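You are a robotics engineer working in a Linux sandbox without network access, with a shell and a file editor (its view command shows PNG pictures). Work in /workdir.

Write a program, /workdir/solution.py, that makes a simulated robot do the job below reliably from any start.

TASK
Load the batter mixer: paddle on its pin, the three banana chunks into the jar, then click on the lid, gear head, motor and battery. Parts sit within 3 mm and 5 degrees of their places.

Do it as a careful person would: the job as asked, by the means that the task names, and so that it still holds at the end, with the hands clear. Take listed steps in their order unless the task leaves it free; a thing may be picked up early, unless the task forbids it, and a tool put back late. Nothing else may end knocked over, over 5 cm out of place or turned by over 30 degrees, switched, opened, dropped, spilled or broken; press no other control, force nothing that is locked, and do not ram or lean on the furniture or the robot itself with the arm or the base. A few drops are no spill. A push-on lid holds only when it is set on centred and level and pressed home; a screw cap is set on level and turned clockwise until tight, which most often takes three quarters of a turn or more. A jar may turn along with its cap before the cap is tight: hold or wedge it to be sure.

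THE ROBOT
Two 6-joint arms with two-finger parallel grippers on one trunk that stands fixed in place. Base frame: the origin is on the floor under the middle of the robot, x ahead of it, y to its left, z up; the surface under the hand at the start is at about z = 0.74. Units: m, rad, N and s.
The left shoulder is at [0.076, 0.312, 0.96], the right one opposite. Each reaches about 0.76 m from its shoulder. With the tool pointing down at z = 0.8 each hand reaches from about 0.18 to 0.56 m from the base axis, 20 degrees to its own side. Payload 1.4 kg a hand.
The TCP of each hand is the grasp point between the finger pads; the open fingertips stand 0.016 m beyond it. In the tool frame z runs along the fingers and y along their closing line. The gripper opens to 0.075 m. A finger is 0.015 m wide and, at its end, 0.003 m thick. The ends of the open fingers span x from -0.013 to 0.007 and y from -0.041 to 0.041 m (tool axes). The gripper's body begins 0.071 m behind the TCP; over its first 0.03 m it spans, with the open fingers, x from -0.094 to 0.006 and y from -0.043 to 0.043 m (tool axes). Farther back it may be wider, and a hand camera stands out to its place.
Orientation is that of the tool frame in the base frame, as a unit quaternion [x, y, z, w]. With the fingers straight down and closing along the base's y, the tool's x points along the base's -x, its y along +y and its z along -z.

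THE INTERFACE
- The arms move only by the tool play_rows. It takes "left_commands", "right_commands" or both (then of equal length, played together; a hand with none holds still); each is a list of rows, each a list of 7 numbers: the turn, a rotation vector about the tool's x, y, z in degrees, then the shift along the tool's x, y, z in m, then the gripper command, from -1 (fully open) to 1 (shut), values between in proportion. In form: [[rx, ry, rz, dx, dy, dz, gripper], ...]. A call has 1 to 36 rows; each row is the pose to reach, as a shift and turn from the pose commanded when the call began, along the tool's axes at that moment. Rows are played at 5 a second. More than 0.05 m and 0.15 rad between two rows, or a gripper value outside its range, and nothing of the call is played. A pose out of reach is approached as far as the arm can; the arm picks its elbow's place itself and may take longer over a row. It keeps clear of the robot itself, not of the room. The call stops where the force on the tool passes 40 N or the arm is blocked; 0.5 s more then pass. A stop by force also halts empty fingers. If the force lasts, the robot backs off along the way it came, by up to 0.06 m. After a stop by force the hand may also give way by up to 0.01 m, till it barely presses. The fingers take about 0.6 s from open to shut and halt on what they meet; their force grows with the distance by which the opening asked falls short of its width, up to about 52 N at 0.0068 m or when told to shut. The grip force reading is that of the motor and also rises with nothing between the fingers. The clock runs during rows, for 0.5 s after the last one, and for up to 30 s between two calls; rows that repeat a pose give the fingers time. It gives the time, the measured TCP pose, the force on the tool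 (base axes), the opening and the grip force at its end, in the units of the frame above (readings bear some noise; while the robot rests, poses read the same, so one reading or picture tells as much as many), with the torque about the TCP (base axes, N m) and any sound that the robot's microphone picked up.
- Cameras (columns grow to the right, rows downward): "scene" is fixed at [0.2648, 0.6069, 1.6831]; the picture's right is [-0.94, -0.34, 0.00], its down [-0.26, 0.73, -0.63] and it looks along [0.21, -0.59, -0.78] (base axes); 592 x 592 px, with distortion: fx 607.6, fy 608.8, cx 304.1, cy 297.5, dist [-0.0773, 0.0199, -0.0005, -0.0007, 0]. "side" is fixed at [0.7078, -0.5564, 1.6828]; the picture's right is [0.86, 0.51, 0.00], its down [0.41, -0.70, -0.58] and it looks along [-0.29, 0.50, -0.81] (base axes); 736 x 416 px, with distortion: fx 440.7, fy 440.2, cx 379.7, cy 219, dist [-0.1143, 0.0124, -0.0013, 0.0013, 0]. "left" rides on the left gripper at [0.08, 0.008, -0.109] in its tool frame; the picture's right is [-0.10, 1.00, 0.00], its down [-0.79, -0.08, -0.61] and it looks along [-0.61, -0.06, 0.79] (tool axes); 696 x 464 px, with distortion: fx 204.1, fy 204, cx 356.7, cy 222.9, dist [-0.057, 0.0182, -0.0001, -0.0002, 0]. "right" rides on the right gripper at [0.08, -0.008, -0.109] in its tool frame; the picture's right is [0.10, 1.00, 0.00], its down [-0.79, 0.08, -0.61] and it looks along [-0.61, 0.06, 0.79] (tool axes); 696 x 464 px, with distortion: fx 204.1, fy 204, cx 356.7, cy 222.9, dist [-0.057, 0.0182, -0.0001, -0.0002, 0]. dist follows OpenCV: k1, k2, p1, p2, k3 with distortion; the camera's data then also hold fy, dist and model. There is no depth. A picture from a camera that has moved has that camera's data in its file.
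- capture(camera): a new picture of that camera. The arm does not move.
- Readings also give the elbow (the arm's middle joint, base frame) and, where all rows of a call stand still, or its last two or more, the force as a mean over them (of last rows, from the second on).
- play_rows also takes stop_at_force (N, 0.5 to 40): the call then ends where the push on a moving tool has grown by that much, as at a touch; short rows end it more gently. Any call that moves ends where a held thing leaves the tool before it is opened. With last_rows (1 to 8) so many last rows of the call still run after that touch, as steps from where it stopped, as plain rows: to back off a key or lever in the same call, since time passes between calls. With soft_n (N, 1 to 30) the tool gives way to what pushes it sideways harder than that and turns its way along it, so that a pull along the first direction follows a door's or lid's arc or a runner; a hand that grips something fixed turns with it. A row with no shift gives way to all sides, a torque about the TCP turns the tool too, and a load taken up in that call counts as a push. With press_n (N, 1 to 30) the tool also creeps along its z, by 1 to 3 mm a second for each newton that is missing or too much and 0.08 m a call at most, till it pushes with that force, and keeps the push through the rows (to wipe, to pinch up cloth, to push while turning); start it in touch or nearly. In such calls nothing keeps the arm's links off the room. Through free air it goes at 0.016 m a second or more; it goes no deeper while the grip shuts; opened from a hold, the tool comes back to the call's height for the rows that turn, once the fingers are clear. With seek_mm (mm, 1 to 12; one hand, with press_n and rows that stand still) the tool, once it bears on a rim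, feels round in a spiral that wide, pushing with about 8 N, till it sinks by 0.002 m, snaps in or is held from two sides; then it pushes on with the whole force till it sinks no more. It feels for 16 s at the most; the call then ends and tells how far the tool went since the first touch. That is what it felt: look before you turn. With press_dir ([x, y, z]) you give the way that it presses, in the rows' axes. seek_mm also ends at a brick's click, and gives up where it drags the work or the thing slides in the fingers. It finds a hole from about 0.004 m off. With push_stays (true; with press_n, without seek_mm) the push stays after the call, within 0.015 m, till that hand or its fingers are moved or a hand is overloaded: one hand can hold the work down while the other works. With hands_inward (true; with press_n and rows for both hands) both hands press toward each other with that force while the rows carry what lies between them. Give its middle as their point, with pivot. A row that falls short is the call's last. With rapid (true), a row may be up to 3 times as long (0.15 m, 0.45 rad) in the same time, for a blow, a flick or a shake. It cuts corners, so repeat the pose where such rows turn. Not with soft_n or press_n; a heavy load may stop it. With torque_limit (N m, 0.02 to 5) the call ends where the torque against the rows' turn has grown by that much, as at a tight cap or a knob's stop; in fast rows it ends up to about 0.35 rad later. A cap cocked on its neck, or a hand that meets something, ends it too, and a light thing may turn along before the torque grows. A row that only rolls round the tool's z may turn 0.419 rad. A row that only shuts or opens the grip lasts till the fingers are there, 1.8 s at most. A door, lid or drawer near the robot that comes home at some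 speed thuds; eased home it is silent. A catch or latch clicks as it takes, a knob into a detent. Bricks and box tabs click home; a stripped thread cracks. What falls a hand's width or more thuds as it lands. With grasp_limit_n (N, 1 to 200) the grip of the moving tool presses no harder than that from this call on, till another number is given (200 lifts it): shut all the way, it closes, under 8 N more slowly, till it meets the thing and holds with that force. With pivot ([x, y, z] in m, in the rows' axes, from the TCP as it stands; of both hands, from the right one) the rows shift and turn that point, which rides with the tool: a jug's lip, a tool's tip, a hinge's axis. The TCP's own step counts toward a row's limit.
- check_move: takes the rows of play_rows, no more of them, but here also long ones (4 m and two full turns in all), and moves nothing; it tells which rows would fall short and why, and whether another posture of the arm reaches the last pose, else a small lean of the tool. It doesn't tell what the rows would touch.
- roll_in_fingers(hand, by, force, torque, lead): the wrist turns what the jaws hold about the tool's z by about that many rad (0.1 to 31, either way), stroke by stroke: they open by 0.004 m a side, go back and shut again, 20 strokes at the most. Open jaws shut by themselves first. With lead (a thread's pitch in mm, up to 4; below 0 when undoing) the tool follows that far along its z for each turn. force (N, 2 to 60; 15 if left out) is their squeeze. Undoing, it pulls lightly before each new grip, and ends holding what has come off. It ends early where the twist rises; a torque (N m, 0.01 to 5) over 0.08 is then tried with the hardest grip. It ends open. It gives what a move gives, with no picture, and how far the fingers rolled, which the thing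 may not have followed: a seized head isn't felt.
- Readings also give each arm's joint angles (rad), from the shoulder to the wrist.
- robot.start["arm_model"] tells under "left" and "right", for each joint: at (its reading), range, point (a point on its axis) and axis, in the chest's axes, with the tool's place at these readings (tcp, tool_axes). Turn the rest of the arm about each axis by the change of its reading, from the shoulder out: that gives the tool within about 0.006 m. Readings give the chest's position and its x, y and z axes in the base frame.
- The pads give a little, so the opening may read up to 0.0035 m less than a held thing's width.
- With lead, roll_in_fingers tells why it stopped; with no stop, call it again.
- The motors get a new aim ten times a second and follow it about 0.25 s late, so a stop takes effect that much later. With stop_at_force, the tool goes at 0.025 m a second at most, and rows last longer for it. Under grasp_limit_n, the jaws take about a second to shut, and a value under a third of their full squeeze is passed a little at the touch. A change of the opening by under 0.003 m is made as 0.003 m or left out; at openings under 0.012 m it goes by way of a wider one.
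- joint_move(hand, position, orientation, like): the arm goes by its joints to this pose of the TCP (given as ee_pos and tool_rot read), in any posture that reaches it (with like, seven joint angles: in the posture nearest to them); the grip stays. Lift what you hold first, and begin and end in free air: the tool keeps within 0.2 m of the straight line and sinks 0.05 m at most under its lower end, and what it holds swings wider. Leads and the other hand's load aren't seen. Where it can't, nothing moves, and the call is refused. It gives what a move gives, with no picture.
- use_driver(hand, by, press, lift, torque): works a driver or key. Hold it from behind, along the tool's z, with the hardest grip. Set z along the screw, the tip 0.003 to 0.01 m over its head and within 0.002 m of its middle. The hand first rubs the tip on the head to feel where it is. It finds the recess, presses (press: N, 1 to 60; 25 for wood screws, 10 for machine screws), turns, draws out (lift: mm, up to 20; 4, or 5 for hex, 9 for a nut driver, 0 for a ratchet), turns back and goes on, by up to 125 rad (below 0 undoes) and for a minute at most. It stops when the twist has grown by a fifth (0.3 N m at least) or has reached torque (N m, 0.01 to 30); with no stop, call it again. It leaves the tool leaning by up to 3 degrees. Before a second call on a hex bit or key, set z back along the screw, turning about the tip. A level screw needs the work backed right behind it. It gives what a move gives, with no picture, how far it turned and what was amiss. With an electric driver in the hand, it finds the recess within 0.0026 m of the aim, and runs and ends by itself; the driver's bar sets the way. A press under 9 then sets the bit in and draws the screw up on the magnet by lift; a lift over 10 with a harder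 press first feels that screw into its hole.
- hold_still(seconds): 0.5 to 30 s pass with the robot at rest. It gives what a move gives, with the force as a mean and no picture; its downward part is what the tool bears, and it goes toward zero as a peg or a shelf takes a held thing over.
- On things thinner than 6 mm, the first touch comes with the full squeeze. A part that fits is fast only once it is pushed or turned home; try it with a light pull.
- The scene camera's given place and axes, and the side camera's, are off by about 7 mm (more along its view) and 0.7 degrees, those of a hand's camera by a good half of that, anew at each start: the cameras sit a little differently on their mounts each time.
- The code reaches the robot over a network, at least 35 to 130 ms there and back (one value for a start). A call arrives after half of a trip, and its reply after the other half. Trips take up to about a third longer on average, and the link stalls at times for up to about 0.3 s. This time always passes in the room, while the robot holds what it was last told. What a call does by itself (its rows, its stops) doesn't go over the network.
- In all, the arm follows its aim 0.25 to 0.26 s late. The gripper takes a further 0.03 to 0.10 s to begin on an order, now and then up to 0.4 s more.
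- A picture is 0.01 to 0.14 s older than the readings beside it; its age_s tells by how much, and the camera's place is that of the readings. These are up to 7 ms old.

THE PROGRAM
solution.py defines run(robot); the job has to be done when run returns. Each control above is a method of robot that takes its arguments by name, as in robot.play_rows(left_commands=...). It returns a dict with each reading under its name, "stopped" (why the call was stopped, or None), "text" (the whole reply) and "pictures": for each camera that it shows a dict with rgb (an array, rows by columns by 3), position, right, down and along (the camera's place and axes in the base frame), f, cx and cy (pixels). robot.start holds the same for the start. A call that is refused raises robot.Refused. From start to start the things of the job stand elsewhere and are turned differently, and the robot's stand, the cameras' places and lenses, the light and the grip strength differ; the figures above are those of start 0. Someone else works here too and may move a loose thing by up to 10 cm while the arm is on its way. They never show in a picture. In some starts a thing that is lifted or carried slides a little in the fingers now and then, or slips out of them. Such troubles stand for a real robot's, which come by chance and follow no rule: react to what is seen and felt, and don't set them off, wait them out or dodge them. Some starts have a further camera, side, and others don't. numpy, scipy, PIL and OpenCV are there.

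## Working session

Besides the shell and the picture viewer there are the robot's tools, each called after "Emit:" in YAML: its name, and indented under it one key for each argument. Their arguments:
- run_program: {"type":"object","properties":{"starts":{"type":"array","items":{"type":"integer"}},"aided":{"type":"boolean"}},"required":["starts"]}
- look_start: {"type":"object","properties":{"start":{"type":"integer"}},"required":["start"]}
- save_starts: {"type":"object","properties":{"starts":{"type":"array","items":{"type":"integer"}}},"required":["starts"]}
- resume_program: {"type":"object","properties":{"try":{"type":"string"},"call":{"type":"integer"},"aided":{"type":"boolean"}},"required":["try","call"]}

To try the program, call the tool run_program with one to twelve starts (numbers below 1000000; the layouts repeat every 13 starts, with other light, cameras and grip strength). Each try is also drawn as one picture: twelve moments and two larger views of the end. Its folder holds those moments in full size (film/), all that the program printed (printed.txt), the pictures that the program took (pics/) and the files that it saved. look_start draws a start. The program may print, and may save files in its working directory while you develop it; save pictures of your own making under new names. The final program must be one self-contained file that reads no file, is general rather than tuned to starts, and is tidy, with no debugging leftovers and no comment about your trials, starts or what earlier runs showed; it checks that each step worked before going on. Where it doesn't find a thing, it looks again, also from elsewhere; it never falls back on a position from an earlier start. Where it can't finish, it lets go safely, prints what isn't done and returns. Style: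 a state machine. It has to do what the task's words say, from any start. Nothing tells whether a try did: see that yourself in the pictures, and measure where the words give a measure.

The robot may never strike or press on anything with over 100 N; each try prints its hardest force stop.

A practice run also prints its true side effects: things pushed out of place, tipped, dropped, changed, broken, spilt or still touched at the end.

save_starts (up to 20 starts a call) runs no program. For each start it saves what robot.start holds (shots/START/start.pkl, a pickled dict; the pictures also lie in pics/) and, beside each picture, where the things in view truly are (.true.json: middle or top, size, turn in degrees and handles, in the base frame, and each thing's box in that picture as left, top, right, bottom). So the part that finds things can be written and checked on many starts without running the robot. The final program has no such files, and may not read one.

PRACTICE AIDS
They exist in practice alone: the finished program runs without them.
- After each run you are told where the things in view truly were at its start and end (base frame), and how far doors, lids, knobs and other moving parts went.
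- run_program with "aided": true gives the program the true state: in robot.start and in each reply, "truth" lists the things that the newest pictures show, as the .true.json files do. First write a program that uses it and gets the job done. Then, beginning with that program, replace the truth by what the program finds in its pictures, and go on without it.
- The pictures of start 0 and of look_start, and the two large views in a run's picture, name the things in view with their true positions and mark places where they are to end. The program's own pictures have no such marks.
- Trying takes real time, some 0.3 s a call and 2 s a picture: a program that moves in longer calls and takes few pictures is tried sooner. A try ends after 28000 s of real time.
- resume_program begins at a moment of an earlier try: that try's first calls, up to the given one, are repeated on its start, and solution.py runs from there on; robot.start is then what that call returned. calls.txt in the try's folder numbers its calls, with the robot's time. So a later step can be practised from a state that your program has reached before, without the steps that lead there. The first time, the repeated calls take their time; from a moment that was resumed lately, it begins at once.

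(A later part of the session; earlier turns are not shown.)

```bash
cd /workdir && wc -l src/*.py dev/debug.py && cat src/p1_math.py src/p2_shapes.py
```

```text
  1829 src/all.py
   146 src/p1_math.py
   296 src/p2_shapes.py
   475 src/p3_vision.py
   206 src/p4_motion.py
   314 src/p5_plan.py
   392 src/p6_task.py
   107 dev/debug.py
  3765 total
import itertools
import re
from collections import namedtuple

import cv2
import numpy as np
from scipy.spatial import ConvexHull
from scipy.spatial.transform import Rotation

MM = 0.001
DEG = np.pi / 180
UP = np.array([0.0, 0.0, 1.0])


# ---------------------------------------------------------------- geometry

def unit(v):
    v = np.asarray(v, float)
    return v / np.maximum(np.linalg.norm(v, axis=-1, keepdims=True), 1e-12)


def turn(vector):
    return cv2.Rodrigues(np.asarray(vector, float))[0]


def turn_vector(R):
    return Rotation.from_matrix(R).as_rotvec()


def turn_between(a, b):
    normal = np.cross(a, b)
    return turn(unit(normal) * np.arctan2(np.linalg.norm(normal), a @ b))


def angle_between(a, b):
    return np.arctan2(np.linalg.norm(np.cross(a, b)), a @ b)


def rx(a):
    c, s = np.cos(a), np.sin(a)
    return np.array([[1, 0, 0], [0, c, -s], [0, s, c]])


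def ry(a):
    c, s = np.cos(a), np.sin(a)
    return np.array([[c, 0, s], [0, 1, 0], [-s, 0, c]])


def rz(a):
    c, s = np.cos(a), np.sin(a)
    return np.array([[c, -s, 0], [s, c, 0], [0, 0, 1]])


def pose(R=None, p=(0, 0, 0)):
    T = np.eye(4)
    T[:3, 3] = p
    if R is not None:
        T[:3, :3] = R
    return T


def inverse(T):
    return pose(T[:3, :3].T, -T[:3, :3].T @ T[:3, 3])


def apply(T, points):
    return np.asarray(points) @ T[:3, :3].T + T[:3, 3]


def shifted(T, by):
    moved = np.array(T)
    moved[..., :3, 3] += by
    return moved


def lifted(T, height):
    return shifted(T, UP * height)


def leaning(heading, tilt):
    """Tool axes with the fingers down, then pitched forward along the heading."""
    return rz(heading) @ ry(np.pi - tilt)


# ---------------------------------------------------------------- kinematics

SIDES = {"left": -1.0, "right": 1.0}
JOINT_LOW = np.array([-2.583, -1.536, 0.24, -1.536, 0.035, -2.059])
JOINT_HIGH = np.array([3.019, 2.059, 3.054, 1.536, 3.107, 2.059])
UPPER_ARM, FOREARM, WRIST = 0.264, np.array([0.245, 0.0, 0.06]), 0.074
TCP_FROM_WRIST = np.array([0.044, 0.0, 0.1663])
TOOL_AXES = ry(np.pi / 2)


def shoulder(side):
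    return np.array([0.06, -0.3 * SIDES[side], 0.96])


def bearing(side, point):
    offset = point - shoulder(side)
    return np.arctan2(offset[1], offset[0])


def chain(side, q):
    """The tool's pose, a point on each joint's axis, and those axes."""
    s = SIDES[side]
    base = rz(s * q[0])
    points = [shoulder(side), shoulder(side) + base[:, 0] * 0.02]
    points.append(points[-1] + base @ ry(q[1])[:, 2] * UPPER_ARM)
    points.append(points[-1] + base @ ry(q[1] + q[2] - np.pi / 2) @ FOREARM)
    pitched = base @ ry(q[1] + q[2] + q[3] - np.pi / 2)
    points += [points[-1] + pitched[:, 0] * WRIST] * 2
    R = pitched @ rz(-s * (q[4] - np.pi / 2)) @ rx(s * q[5]) @ TOOL_AXES
    axes = [s * UP, base[:, 1], base[:, 1], base[:, 1], -s * pitched[:, 2], s * R[:, 2]]
    return pose(R, points[-1] + R @ TCP_FROM_WRIST), np.array(points), np.array(axes)


def forward(side, q):
    return chain(side, q)[0]


def jacobian(side, q, point):
    """Speed of a point that rides with the tool, and the tool's spin, for each joint."""
    _, points, axes = chain(side, q)
    return np.vstack([np.cross(axes, point - points).T, axes.T])


def solve_joints(side, T):
    """The joint angles for one or many tool poses; NaN where the arm is too short."""
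    s, R = SIDES[side], T[..., :3, :3]
    x, y, z = np.moveaxis(T[..., :3, 3] - R @ TCP_FROM_WRIST - shoulder(side), -1, 0)
    swing = np.arctan2(y, x)
    ahead = np.cos(swing)[..., None] * R[..., 0, :] + np.sin(swing)[..., None] * R[..., 1, :]
    aside = np.cos(swing)[..., None] * R[..., 1, :] - np.sin(swing)[..., None] * R[..., 0, :]
    yaw, pitch = np.arcsin(np.clip(aside[..., 2], -1, 1)), np.arctan2(-R[..., 2, 2], ahead[..., 2])
    out, up = np.hypot(x, y) - 0.02 - WRIST * np.cos(pitch), z + WRIST * np.sin(pitch)
    forearm = np.linalg.norm(FOREARM)
    cosine = (out ** 2 + up ** 2 - UPPER_ARM ** 2 - forearm ** 2) / (2 * UPPER_ARM * forearm)
    bend = np.arccos(np.where(abs(cosine) <= 1, cosine, np.nan))
    lift = np.arctan2(out, up) - np.arctan2(forearm * np.sin(bend), UPPER_ARM + forearm * cosine)
    elbow = bend + np.arctan2(FOREARM[2], FOREARM[0])
    nod = (pitch - lift - elbow + 1.5 * np.pi) % (2 * np.pi) - np.pi
    level = ahead[..., 1] * np.cos(pitch) - R[..., 2, 1] * np.sin(pitch)
    roll = np.arctan2(ahead[..., 1] * np.sin(pitch) + R[..., 2, 1] * np.cos(pitch),
                      aside[..., 1] * np.cos(yaw) - level * np.sin(yaw))
    return np.stack([s * swing, lift, elbow, nod, np.pi / 2 - s * yaw, s * roll], axis=-1)


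# ---------------------------------------------------------------- shapes

ANY, TEAL, ORANGE, DARK, WHITE, BANANA, BLUE = range(7)


class Outline:
    """Points on a shape's edges, their direction, the way into the shape, and the paint on that side."""

    def __init__(self, points, tangents, inwards, paints):
        self.points, self.tangents, self.inwards, self.paints = points, tangents, inwards, paints


class Turned:
    """A body of revolution, from rows of (radius mm, height mm, paint of the next face, marks).

    The rows run from the middle of the underside outward, up and back in.
    Marks: "+" the crease shows, "o" the circle always shows (glass), "-" the circle is of no use,
    "x" the next face's flanks are of no use.
    """

    CELL, BORDER = 0.25 * MM, 240

    def __init__(self, rows, opaque=None, bulk=None):
        self.profile = np.array([row[:2] for row in rows], float) * MM
        self.paints = [row[2] for row in rows]
        self.marks = [row[3] if len(row) > 3 else "" for row in rows]
        self.runs = unit(np.diff(self.profile, axis=0))
        self.normals = self.runs[:, ::-1] * [1, -1]
        self.radius, self.height = self.profile.max(axis=0)
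        self.core = cv2.erode(self.section(opaque or rows), np.ones((7, 7), np.uint8))
        solid = self.section(bulk or rows)
        self.field = self.CELL * (cv2.distanceTransform(1 - solid, cv2.DIST_L2, 5)
                                  - cv2.distanceTransform(solid, cv2.DIST_L2, 5))
        self.skin = self.dots(np.array([row[:2] for row in bulk or rows]) * MM)

    def section(self, rows):
        corners = np.array([row[:2] for row in rows], float) * MM / self.CELL
        corners = np.vstack([corners, corners[::-1] * [-1, 1]]) + [0, self.BORDER]
        size = np.ceil(corners.max(axis=0)).astype(int) + self.BORDER
        return cv2.fillPoly(np.zeros(size[::-1], np.uint8), [np.round(corners).astype(np.int32)], 1)

    def look_up(self, table, points):
        row = np.clip(points[..., 2] / self.CELL + self.BORDER + 0.5, 0, len(table) - 1)
        column = np.minimum(np.hypot(points[..., 0], points[..., 1]) / self.CELL + 0.5, table.shape[1] - 1)
        return table[row.astype(int), column.astype(int)]

    def distance(self, points):
        return self.look_up(self.field, points)

    @staticmethod
    def dots(profile):
        """Points all over a profile's surface."""
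        rings = np.vstack([np.linspace(a, b, 1 + int(np.linalg.norm(b - a) / 0.012), endpoint=False)
                           for a, b in zip(profile[:-1], profile[1:])] + [profile[-1:]])
        return np.array([(r * np.cos(angle), r * np.sin(angle), z) for r, z in rings
                         for angle in np.linspace(0, 2 * np.pi, int(min(4 + r / MM * 0.7, 24)), endpoint=False)])

    def hides(self, points, eye):
        hidden = np.zeros(len(points), bool)
        low = self.profile[:, 1].min()
        span = np.hypot(self.radius, (self.height - low) / 2)
        length = np.linalg.norm(eye - points, axis=1)
        rays = (eye - points) / length[:, None]
        middle = UP * (self.height + low) / 2 - points
        nearest = np.clip((middle * rays).sum(axis=1), 0, length)
        close = np.linalg.norm(middle - rays * nearest[:, None], axis=1) < span
        steps = np.clip(nearest[close, None] + np.linspace(-span, span, 60), 0, length[close, None])
        hidden[close] = self.look_up(self.core, points[close, None] + steps[..., None] * rays[close, None]).any(axis=1)
        return hidden

    def outline(self, eye, spacing):
        away, toward = max(np.hypot(eye[0], eye[1]), 1e-6), np.arctan2(eye[1], eye[0])
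        pieces = []

        def add(place, angles, tangent, inward, paint):
            table = np.empty((len(angles), 10))
            table[:, :2], table[:, 2], table[:, 3:6], table[:, 6:9], table[:, 9] = place, angles, tangent, inward, paint
            pieces.append(table)

        for i in range(1, len(self.runs)):
            (r, z), marks = self.profile[i], self.marks[i]
            (before, after), paints = self.runs[i - 1:i + 1], self.paints[i - 1:i + 1]
            if "-" not in marks:
                count = max(10, int(2 * np.pi * r / spacing))
                angles = (np.arange(count) + 0.5) * 2 * np.pi / count
                first, second = [n[0] * (away * np.cos(angles) - r) + n[1] * (eye[2] - z) > 0
                                 for n in self.normals[i - 1:i + 1]]
                convex = before[0] * after[1] - before[1] * after[0] > 0.01
                shown = ((first != second) & convex) | (first & second & ("+" in marks or paints[0] != paints[1]))
                shown |= "o" in marks
                later = second & (~first | ((paints[1] or 99) < (paints[0] or 99)))
                add((r, z), angles[shown & later], (0, 1, 0), (after[0], 0, after[1]), paints[1])
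                add((r, z), angles[shown & ~later], (0, 1, 0), (-before[0], 0, -before[1]), paints[0])
            n = self.normals[i]
            if n[0] > 0.3 and "x" not in marks:
                count = int(np.linalg.norm(self.profile[i + 1] - self.profile[i]) / spacing + 0.5)
                places = self.profile[i] + np.outer((np.arange(count) + 0.5) / max(count, 1),
                                                    self.profile[i + 1] - self.profile[i])
                cosine = (places[:, 0] - n[1] / n[0] * (eye[2] - places[:, 1])) / away
                places, cosine = places[abs(cosine) < 0.98], cosine[abs(cosine) < 0.98]
                for sign in (1, -1):
                    add(places, sign * np.arccos(cosine), (after[0], 0, after[1]), (-n[0], 0, -n[1]), paints[1])
        table = np.vstack(pieces)
        c, s = np.cos(table[:, 2] + toward), np.sin(table[:, 2] + toward)

        def swung(v):
            return np.column_stack([v[:, 0] * c - v[:, 1] * s, v[:, 0] * s + v[:, 1] * c, v[:, 2]])

        points = np.column_stack([table[:, 0] * c, table[:, 0] * s, table[:, 1]])
        return Outline(points, swung(table[:, 3:6]), swung(table[:, 6:9]), table[:, 9].astype(int))


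class Joined:
    """Two shapes as one, the second at a place in the frame of the first."""

    def __init__(self, first, second, place):
        self.first, self.second, self.place, self.back = first, second, place, inverse(place)
        self.skin = np.vstack([first.skin, apply(place, second.skin)])
        self.radius, self.height = first.radius, self.skin[:, 2].max()

    def distance(self, points):
        return np.minimum(self.first.distance(points), self.second.distance(apply(self.back, points)))

    def hides(self, points, eye):
        return self.first.hides(points, eye) | self.second.hides(apply(self.back, points), apply(self.back, eye))

    def outline(self, eye, spacing):
        a, b, R = self.first.outline(eye, spacing), self.second.outline(apply(self.back, eye), spacing), self.place[:3, :3]
        return Outline(np.vstack([a.points, apply(self.place, b.points)]), np.vstack([a.tangents, b.tangents @ R.T]),
                       np.vstack([a.inwards, b.inwards @ R.T]), np.concatenate([a.paints, b.paints]))


class Wire:
    """A shape known by straight runs of edge: (corner points, way into the shape), all of one paint."""

    def __init__(self, lines, paint):
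        self.lines, self.paint = lines, paint

    def hides(self, points, eye):
        return np.zeros(len(points), bool)

    def outline(self, eye, spacing):
        rows = []
        for corners, inward in self.lines:
            for a, b in zip(corners[:-1], corners[1:]):
                count = max(1, int(np.linalg.norm(b - a) / spacing))
                points = a + np.outer((np.arange(count) + 0.5) / count, b - a)
                rows.append(np.hstack([points, np.tile([*unit(b - a), *inward], (count, 1))]))
        rows = np.vstack(rows)
        return Outline(rows[:, :3], rows[:, 3:6], rows[:, 6:], np.full(len(rows), self.paint))


class Block:
    """A convex solid, from its corners in mm."""

    def __init__(self, corners, grain=10):
        corners = np.array(corners, float) * MM
        hull = ConvexHull(corners)
        self.planes = np.unique(hull.equations.round(7), axis=0)
        sides = {tuple(sorted(pair)) for face in hull.simplices for pair in itertools.combinations(face, 2)}
        points = np.vstack([np.linspace(corners[a], corners[b], 2 + int(np.linalg.norm(corners[a] - corners[b]) / MM / grain))
                            for a, b in sorted(sides)])
        spread = np.unique(np.round(points / (grain * MM)), axis=0, return_index=True)[1]
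        self.corners, self.middle = corners[hull.vertices], corners.mean(axis=0)
        self.points, self.span = np.vstack([self.corners, points[spread]]), np.linalg.norm(corners - self.middle, axis=1).max()

    def distance(self, points):
        return (points @ self.planes[:, :3].T + self.planes[:, 3]).max(axis=-1)

    def hides(self, points, eye, margin=1.5 * MM):
        start = points @ self.planes[:, :3].T + self.planes[:, 3] - margin
        rate = (eye - points) @ self.planes[:, :3].T
        crossing = -start / np.where(abs(rate) < 1e-9, 1e-9, rate)
        enter = np.where(rate <= -1e-9, crossing, 0).max(axis=1)
        leave = np.where(rate > -1e-9, crossing, 1).min(axis=1)
        return np.maximum(enter, 0) < np.minimum(leave, 1)


def box(xs, ys, zs):
    return list(itertools.product(xs, ys, zs))


OPENING = 0.075
FINGER_BACK = np.array([(-6.3, 0.45, 14.3), (-9.7, 0.35, 10), (-15, 0.4, 4.1), (-20, 0.6, -1.9), (-25, 0.9, -7.5),
                        (-30.3, 1.3, -13.2), (-35.7, 1.75, -18.5), (-40, 1.85, -25)]) * MM
FINGER_FRONT = np.array([(7, 2.4, 15), (7, 4.75, 5.5), (7, 5.9, -0.3), (7, 7.2, -8.3), (7, 8.05, -12.2),
                         (7, 10.15, -17.3), (7, 14, -26.6), (7, 17.45, -35), (7, 20.55, -42.1), (7, 23.25, -49)]) * MM
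FINGER_KNUCKLE = [(7, 0, -12), (7, 8, -12), (-29, 0, -12), (-29, 6, -12)]
FINGER = [box((-6, 7), (0, 2.4), (16,)) + FINGER_KNUCKLE,
          FINGER_KNUCKLE + box((7,), (0, 25), (-52, -70)) + box((-90,), (0, 10), (-56, -70))]
FINGERS = {sign: [Block(np.array(corners) * [1, sign, 1], grain) for corners, grain in zip(FINGER, (6, 14))]
           for sign in (1, -1)}
PALM = Block(box((-94, 6), (-45, 45), (-62, -101)), 20)
CUFF = Block(box((-82, -6), (-36, 36), (-101, -200)), 30)


def camera_mount(side):
    s = -SIDES[side]
    u, _, v = np.linalg.svd(np.array([[-0.0975 * s, 0.9952, 0], [-0.7865, -0.0771 * s, -0.6128],
                                      [-0.61, -0.0598 * s, 0.7902]]).T)
    return pose(u @ v, [0.08, 0.008 * s, -0.109])


CAMERA_CASE = {side: Block(np.vstack([apply(camera_mount(side), np.array(box((-15, 15), (-15, 15), (-26, 2))) * MM) / MM,
                                      box((0,), (-10, 10), (-125, -150))]), 20) for side in SIDES}


def gripper_blocks(width):
    """The gripper's solids at an opening, each with its place in the tool's frame."""
    fingers = [(block, pose(p=(0, sign * width / 2, 0))) for sign in FINGERS for block in FINGERS[sign]]
    return fingers + [(PALM, pose()), (CUFF, pose())]


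UPPER_LINK = Block(box((-42, 42), (-42, 42), (-30, 300)), 60)
FORE_LINK = Block(box((-42, 42), (-38, 38), (-40, 280)), 60)
WRIST_LINK = Block(box((-40, 40), (-38, 38), (-30, 110)), 40)


def arm_blocks(side, q, width):
    """All of an arm's solids, each with its pose."""
    T, points, axes = chain(side, q)
    blocks = [(block, T @ place) for block, place in gripper_blocks(width)] + [(CAMERA_CASE[side], T)]
    for block, a, b in zip((WRIST_LINK, FORE_LINK, UPPER_LINK), points[3:0:-1], points[4:1:-1]):
        blocks.append((block, pose(np.column_stack([np.cross(axes[1], unit(b - a)), axes[1], unit(b - a)]), a)))
    return blocks


def finger_edges(width):
    """The edges of the fingers that the hand's own camera sees against the room."""
    lines = []
    for sign in (1, -1):
        for corners, inward in ((FINGER_BACK, 1), (FINGER_FRONT, -1)):
            lines.append(((corners + [0, width / 2, 0]) * [1, sign, 1], (0, inward * sign, 0)))
        tip = np.array([(7, 0.4, 15.6), (7, 2.2, 15.6)]) * MM
        lines.append(((tip + [0, width / 2, 0]) * [1, sign, 1], (0, 0, -1)))
    return Wire(lines, ANY)


class Kind:
    """A sort of thing: its shape, the patch of paint that gives it away, and how it is held and fitted.

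    patch: (paint, height, inner radius, outer radius); grip: (radius, heights for the pads, the best first);
    seat: the height of its foot over the jar's foot when home; travel: how far it slides in to get there.
    Lengths are in mm, the weight is in N; enough: the share of its edges that has to show for it to count as seen.
    """

    def __init__(self, name, shape, patch, grip=(0,), seat=0, travel=0, weight=0, enough=0.5):
        self.name, self.shape, self.weight, self.enough = name, shape, weight, enough
        self.paint, self.patch = patch[0], np.array(patch[1:]) * MM
        self.grip_radius, self.grip_heights = grip[0] * MM, np.array(grip[1:]) * MM
        self.opening = min(2 * self.grip_radius + 20 * MM, OPENING)
        self.seat, self.travel = seat * MM, travel * MM


JAR = Kind("jar", Turned(
    [(0, 0, ANY), (58.1, 0, DARK), (58.1, 4.2, DARK), (50.1, 7, ANY, "-"), (53.5, 101, ANY, "o"), (51, 101, ANY, "-"),
     (47.6, 24.7, ANY, "o"), (8, 24.7, ANY, "-"), (8, 26.4, ANY, "-"), (2.8, 26.4, ANY, "-"), (2.8, 65.5, ANY, "-"), (0, 66, ANY)],
    opaque=[(0, 0), (58, 0), (58, 4.2), (47.6, 7), (47.6, 24.7), (0, 24.7)],
    bulk=[(0, 0), (58, 0), (58, 5), (51, 7), (54, 101), (50.5, 101), (47.5, 25), (0, 25)]),
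    (DARK, 4, 48, 60), enough=0.38)
SAUCER = Kind("saucer", Turned(
    [(0, 0, ANY), (50, 0, BLUE, "-x"), (75, 11, BLUE, "-x"), (75, 11.8, BLUE, "o"), (50, 5, BLUE, "-"), (0, 5, BLUE)],
    opaque=[(0, 0), (50, 0), (50, 4), (0, 4)]), (BLUE, 9, 40, 72), enough=0.4)
PADDLE = Kind("paddle", Joined(
    Turned([(0, 0, ANY), (8, 0, WHITE), (8, 69.7, WHITE), (5, 69.7, ANY, "-"), (5, 88, ANY, "-"), (3, 91.7, ANY),
            (0, 91.7, ANY)]),
    Turned([(0, -40, WHITE), (2.2, -39.3, WHITE), (3.4, -37, WHITE, "-"), (3.4, 37, WHITE, "-"), (2.2, 39.3, WHITE),
            (0, 40, WHITE)]), pose(ry(np.pi / 2), UP * 7 * MM)),
    (WHITE, 38, 0, 9), (8, 60, 64), seat=26.4, travel=40, weight=0.15)
CHUNK = Kind("banana chunk", Turned(
    [(0, 0, BANANA), (14.4, 0, BANANA), (14.4, 26.4, BANANA, "+"), (0, 26.4, BANANA)]), (BANANA, 16, 0, 13),
    (14, 23, 14), weight=0.15)
LID = Kind("lid", Turned(
    [(0, 0, ANY), (49, 0, TEAL, "-x"), (49, 6.7, TEAL, "-"), (56.8, 6.7, TEAL), (56.8, 11, TEAL), (48, 10.3, ANY),
     (20, 10.1, TEAL), (20, 33.2, TEAL), (6.1, 33.2, ANY, "o"), (6.1, 20, ANY, "-"), (0, 20, ANY)]),
    (TEAL, 10, 46, 58), (20, 30), seat=93, travel=17, weight=0.4)
GEAR = Kind("gear head", Turned(
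    [(0, 12, ANY), (20.5, 12, ANY, "-"), (20.5, 0, DARK, "-"), (25.8, 0, DARK), (25.8, 25.2, DARK), (23.5, 31.5, DARK),
     (11.9, 31.5, ANY), (11.9, 40, ANY), (9.8, 43.5, ANY), (0, 43.5, ANY)]),
    (DARK, 18, 0, 23), (25.8, 21, 24), seat=116, travel=12, weight=0.6)
MOTOR = Kind("motor", Turned(
    [(0, 12, ANY), (12.5, 12, ANY, "-"), (12.5, 0, WHITE, "+"), (23.4, 0, WHITE), (23.4, 23.4, TEAL), (23.4, 55.5, WHITE),
     (23.4, 76.8, WHITE), (21.3, 77.9, WHITE), (14.8, 77.9, DARK), (14.8, 85.8, DARK), (12.1, 87.5, DARK), (0, 87.5, DARK)]),
    (TEAL, 39.5, 0, 16), (23.4, 45, 55, 33, 22, 13), seat=148, travel=12, weight=1.5, enough=0.45)
BATTERY = Kind("battery", Turned(
    [(0, 10, ANY), (16, 10, ANY, "-"), (16, 0, ORANGE, "+"), (23.45, 0, ORANGE), (23.45, 31.3, ORANGE), (22.2, 34, ORANGE),
     (19.65, 36, ORANGE), (8.1, 36, ANY), (0, 36, ANY)]),
    (ORANGE, 20, 0, 20), (23.45, 21, 26), seat=226, travel=10, weight=0.8)

PEG = Kind("peg", Turned([(0, 0, ANY), (3, 0, ANY), (3, 30, ANY), (0, 30, ANY)]), (ANY, 0, 0, 0))

TABLE_TOP, BOARD_TOP = 0.740, 0.754
BOARD_SIZE = np.array([0.12, 0.43])
BOARD = Block(box((-120, 120), (-430, 430), (-14, 0)), 200)
```

```bash
cd /workdir && cat src/p4_motion.py
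```

```text
# ---------------------------------------------------------------- moving the soft arms

STIFFNESS = np.array([80, 80, 80, 10, 10, 10.0])
FLEX = 0.0007
GENTLE_SQUEEZE = 2.0
STEP_SHIFT, STEP_TURN, MOST_ROWS = 0.04, 0.13, 36


class Setback(Exception):
    """A step did not go as it should have."""


def read_joints(reply, side):
    """Joint readings, refined with the more finely given position of the tool."""
    q = np.array(reply[side + "_joint angles"], float)[[0, 1, 3, 4, 5, 6]]
    place = forward(side, q)[:3, 3]
    J = jacobian(side, q, place)[:3]
    return q + J.T @ np.linalg.solve(J @ J.T + 0.04 * np.eye(3), np.array(reply[side + "_ee_pos"]) - place)


def steps_between(side, a, b):
    """How many rows the way from one set of joint angles to another takes."""
    change = inverse(forward(side, a)) @ forward(side, b)
    return max(np.linalg.norm(change[:3, 3]) / STEP_SHIFT, np.linalg.norm(turn_vector(change[:3, :3])) / STEP_TURN,
               abs(b - a).max() / STEP_TURN)


class Body:
    """The robot with its two arms, and the scene that its readings and pictures keep up to date."""

    def __init__(self, robot):
        self.robot = robot
        self.scene = Scene({side: read_joints(robot.start, side) for side in SIDES})
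        self.arms = {side: Arm(self, side) for side in SIDES}
        self.clicks = 0

    def call(self, control, **arguments):
        try:
            reply = getattr(self.robot, control)(**arguments)
        except self.robot.Refused as refusal:
            raise Setback(f"{control} was refused: {refusal}")
        for side in SIDES:
            self.scene.move(side, read_joints(reply, side), reply[side + "_grip_width"])
            self.arms[side].squeeze = reply[side + "_grip_force"]
        self.clicks += bool(re.search("heard:.*(snap|click)", reply["text"]))
        return reply

    def picture(self, side):
        return Picture(self.robot.capture(camera=side)["pictures"][side], self.scene.cameras[side])


class Arm:
    """One arm. Goals are true joint angles; aims lead them by what friction and load take away."""

    def __init__(self, body, side):
        self.body, self.side, self.tool = body, side, body.scene.tools[side]
        self.aim, self.grip, self.weight, self.squeeze = None, -1.0, 0.0, 0.0
        self.friction = np.array([[0.4, 1.05, 0.9, 0.8, 0.5, 0.5], [0.4, 1.45, 1.0, 0.8, 0.5, 0.5]]) * DEG

    @property
    def joints(self):
        return self.tool.joints + self.tool.local

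    @property
    def width(self):
        return self.body.scene.widths[self.side]

    def pose(self):
        return self.tool.pose()

    def hold_here(self):
        """Make the commanded pose known by commanding the one that is read."""
        aim = self.tool.joints.copy()
        T = forward(self.side, aim)
        self.body.call("joint_move", hand=self.side, position=T[:3, 3].tolist(),
                       orientation=Rotation.from_matrix(T[:3, :3]).as_quat().tolist())
        self.aim = aim

    def grips(self):
        return self.squeeze > 0.5 and self.width > 5 * MM

    def play(self, aims):
        if self.aim is None:
            self.hold_here()
        rows = [self.aim]
        for aim in np.clip(aims, JOINT_LOW + 0.01, JOINT_HIGH - 0.01):
            rows += list(np.linspace(rows[-1], aim, int(steps_between(self.side, rows[-1], aim)) + 2)[1:])
        for first in range(1, len(rows), MOST_ROWS):
            batch, start = rows[first:first + MOST_ROWS], inverse(forward(self.side, self.aim))
            changes = [start @ forward(self.side, aim) for aim in batch]
            commands = [[*(turn_vector(T[:3, :3]) / DEG).tolist(), *T[:3, 3].tolist(), self.grip] for T in changes]
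            stopped = self.body.call("play_rows", **{self.side + "_commands": commands})["stopped"]
            self.aim = None if stopped else batch[-1]
            if stopped and "left the tool" in stopped and self.grips():
                return self.play(rows[first + int(re.search(r"row (\d+)", stopped)[1]):] or rows[-1:])
            if stopped:
                raise Setback(f"the {self.side} arm {stopped}")

    def set_opening(self, width):
        if self.aim is None:
            self.hold_here()
        self.grip = float(np.clip(1 - 2 * width / OPENING, -1, 1))
        self.play([self.aim])

    def pinch(self, width):
        """Close on a soft thing, a millimetre tighter each time, till the fingers just feel it.

        The jaws go by whole millimetres and add a long step if they end short of what is asked, so a little less is asked.
        """
        for _ in range(4):
            self.set_opening(width + 5 * MM)
            width = self.width - round((self.width - width) / MM) * MM
            self.set_opening(width + 0.4 * MM)
            if self.squeeze > GENTLE_SQUEEZE:
                break
            width -= 1 * MM

    def bend(self, q, force, point=None):
        """How far the aims have to lead for the tool to exert a force."""
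        point = forward(self.side, q)[:3, 3] if point is None else point
        return jacobian(self.side, q, point)[:3].T @ force / STIFFNESS

    def lead(self, direction):
        return np.where(direction > 0, self.friction[0], self.friction[1]) * direction

    def follow(self, path, pace=0.8):
        """Go through joint waypoints, easing in and out."""
        path = np.array([self.joints, *path])
        marks = np.cumsum([0] + [steps_between(self.side, a, b) + 1e-6 for a, b in zip(path[:-1], path[1:])])
        count = int(marks[-1] / pace) + 3
        speed = np.minimum(np.minimum(np.arange(count) + 1, count - np.arange(count)), 3)
        stations = np.cumsum(np.append(0, speed)) / speed.sum() * marks[-1]
        points = np.column_stack([np.interp(stations, marks, column) for column in path.T])
        direction, aims = np.zeros(6), []
        for before, q in zip(points[:-1], points[1:]):
            direction = np.clip(direction + (q - before) / (0.25 * DEG), -1, 1)
            aims.append(q - self.tool.local + 0.9 * self.lead(direction) + self.bend(q, UP * self.weight))
        self.play(aims + aims[-1:])
        self.learn_friction(np.sign(direction) * (abs(path[-1] - path[-2]) > 2 * DEG))

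    def settle(self, goal, point, tolerance):
        """Bring a point over its goal with the nimble wrist, moving as few of the sticky big joints as will do."""
        allowed = np.array([tolerance, tolerance, 1.2 * MM + tolerance, 1 * DEG, 1 * DEG, 4 * DEG])
        J = jacobian(self.side, goal, point) / allowed[:, None]
        stress = np.array([4, 4, 1, 1, 1, 1])

        def size(miss):
            return max(np.hypot(*miss[:2]), abs(miss[2]), np.hypot(*miss[3:5]), abs(miss[5]))

        for _ in range(12):
            miss = J @ (goal - self.joints)
            if size(miss) < 1:
                return
            for big in ([], [0], [2], [1], [0, 2], [0, 1], [0, 1, 2]):
                step, moving = np.zeros(6), big + [3, 4, 5]
                step[moving] = np.linalg.lstsq(J[:, moving] * stress[:, None], miss * stress, rcond=None)[0]
                if size(miss - J @ step) < 0.8:
                    break
            self.nudge(step * (np.linalg.norm(J * step, axis=0) > 0.4))

    def nudge(self, step):
        """Move some joints a little while friction holds the others."""
        before, sign, size = self.tool.joints, np.sign(step), 0.7 * abs(step)
        rest = before + self.bend(self.joints, UP * self.weight)
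        push = np.maximum((self.aim - rest) * sign + np.maximum(size, 0.12 * DEG), 0.85 * abs(self.lead(sign)) + size)
        aim = rest + np.where(sign != 0, sign * push, (self.friction[0] - self.friction[1]) / 2)
        self.play([aim, aim])
        self.learn_friction(sign * ((self.tool.joints - before) * sign > 0.2 * DEG))

    def learn_friction(self, direction):
        """Take up how far the joints that have just moved trail their aims."""
        lag = (self.aim - self.tool.joints - self.bend(self.joints, UP * self.weight)) * direction
        for joint in np.flatnonzero(direction):
            row = int(direction[joint] < 0)
            self.friction[row, joint] += 0.35 * (np.clip(lag[joint], 0.1 * DEG, 2.6 * DEG) - self.friction[row, joint])

    def line(self, T):
        """Joint waypoints along the straight way to a tool pose."""
        path = straight(self.side, self.pose(), T)
        if path is None:
            raise Setback(f"the {self.side} arm cannot reach along its way")
        return path

    def go(self, T, point=None, tolerance=None, pace=0.3):
        """Take the tool straight to a pose, and settle there if a tolerance is given."""
        path = self.line(T)
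        if tolerance is None or abs(path[-1] - self.joints).max() > 0.8 * DEG:
            self.follow(path, pace)
        if tolerance is not None:
            self.settle(path[-1], T[:3, 3] if point is None else point, tolerance)

    def push(self, q, force, point):
        """Bear on what stops the tool at some joint angles with a force, by leading the aims."""
        aim = q - self.tool.local + self.bend(q, force + UP * self.weight, point) * (1 + FLEX * STIFFNESS)
        aim[1] += self.friction[0, 1] * min(1, np.linalg.norm(force) / 2)
        self.play([(self.aim + aim) / 2, aim, aim])


def straight(side, start, end):
    """Joint waypoints between two tool poses, or None if one is out of reach."""
    shift, swing = end[:3, 3] - start[:3, 3], turn_vector(end[:3, :3] @ start[:3, :3].T)
    shares = np.linspace(0, 1, int(np.linalg.norm(shift) / 0.012) + 2)[1:]
    path = solve_joints(side, np.array([pose(turn(swing * k) @ start[:3, :3], start[:3, 3] + shift * k) for k in shares]))
    return path if ((path > JOINT_LOW) & (path < JOINT_HIGH)).all() else None
```

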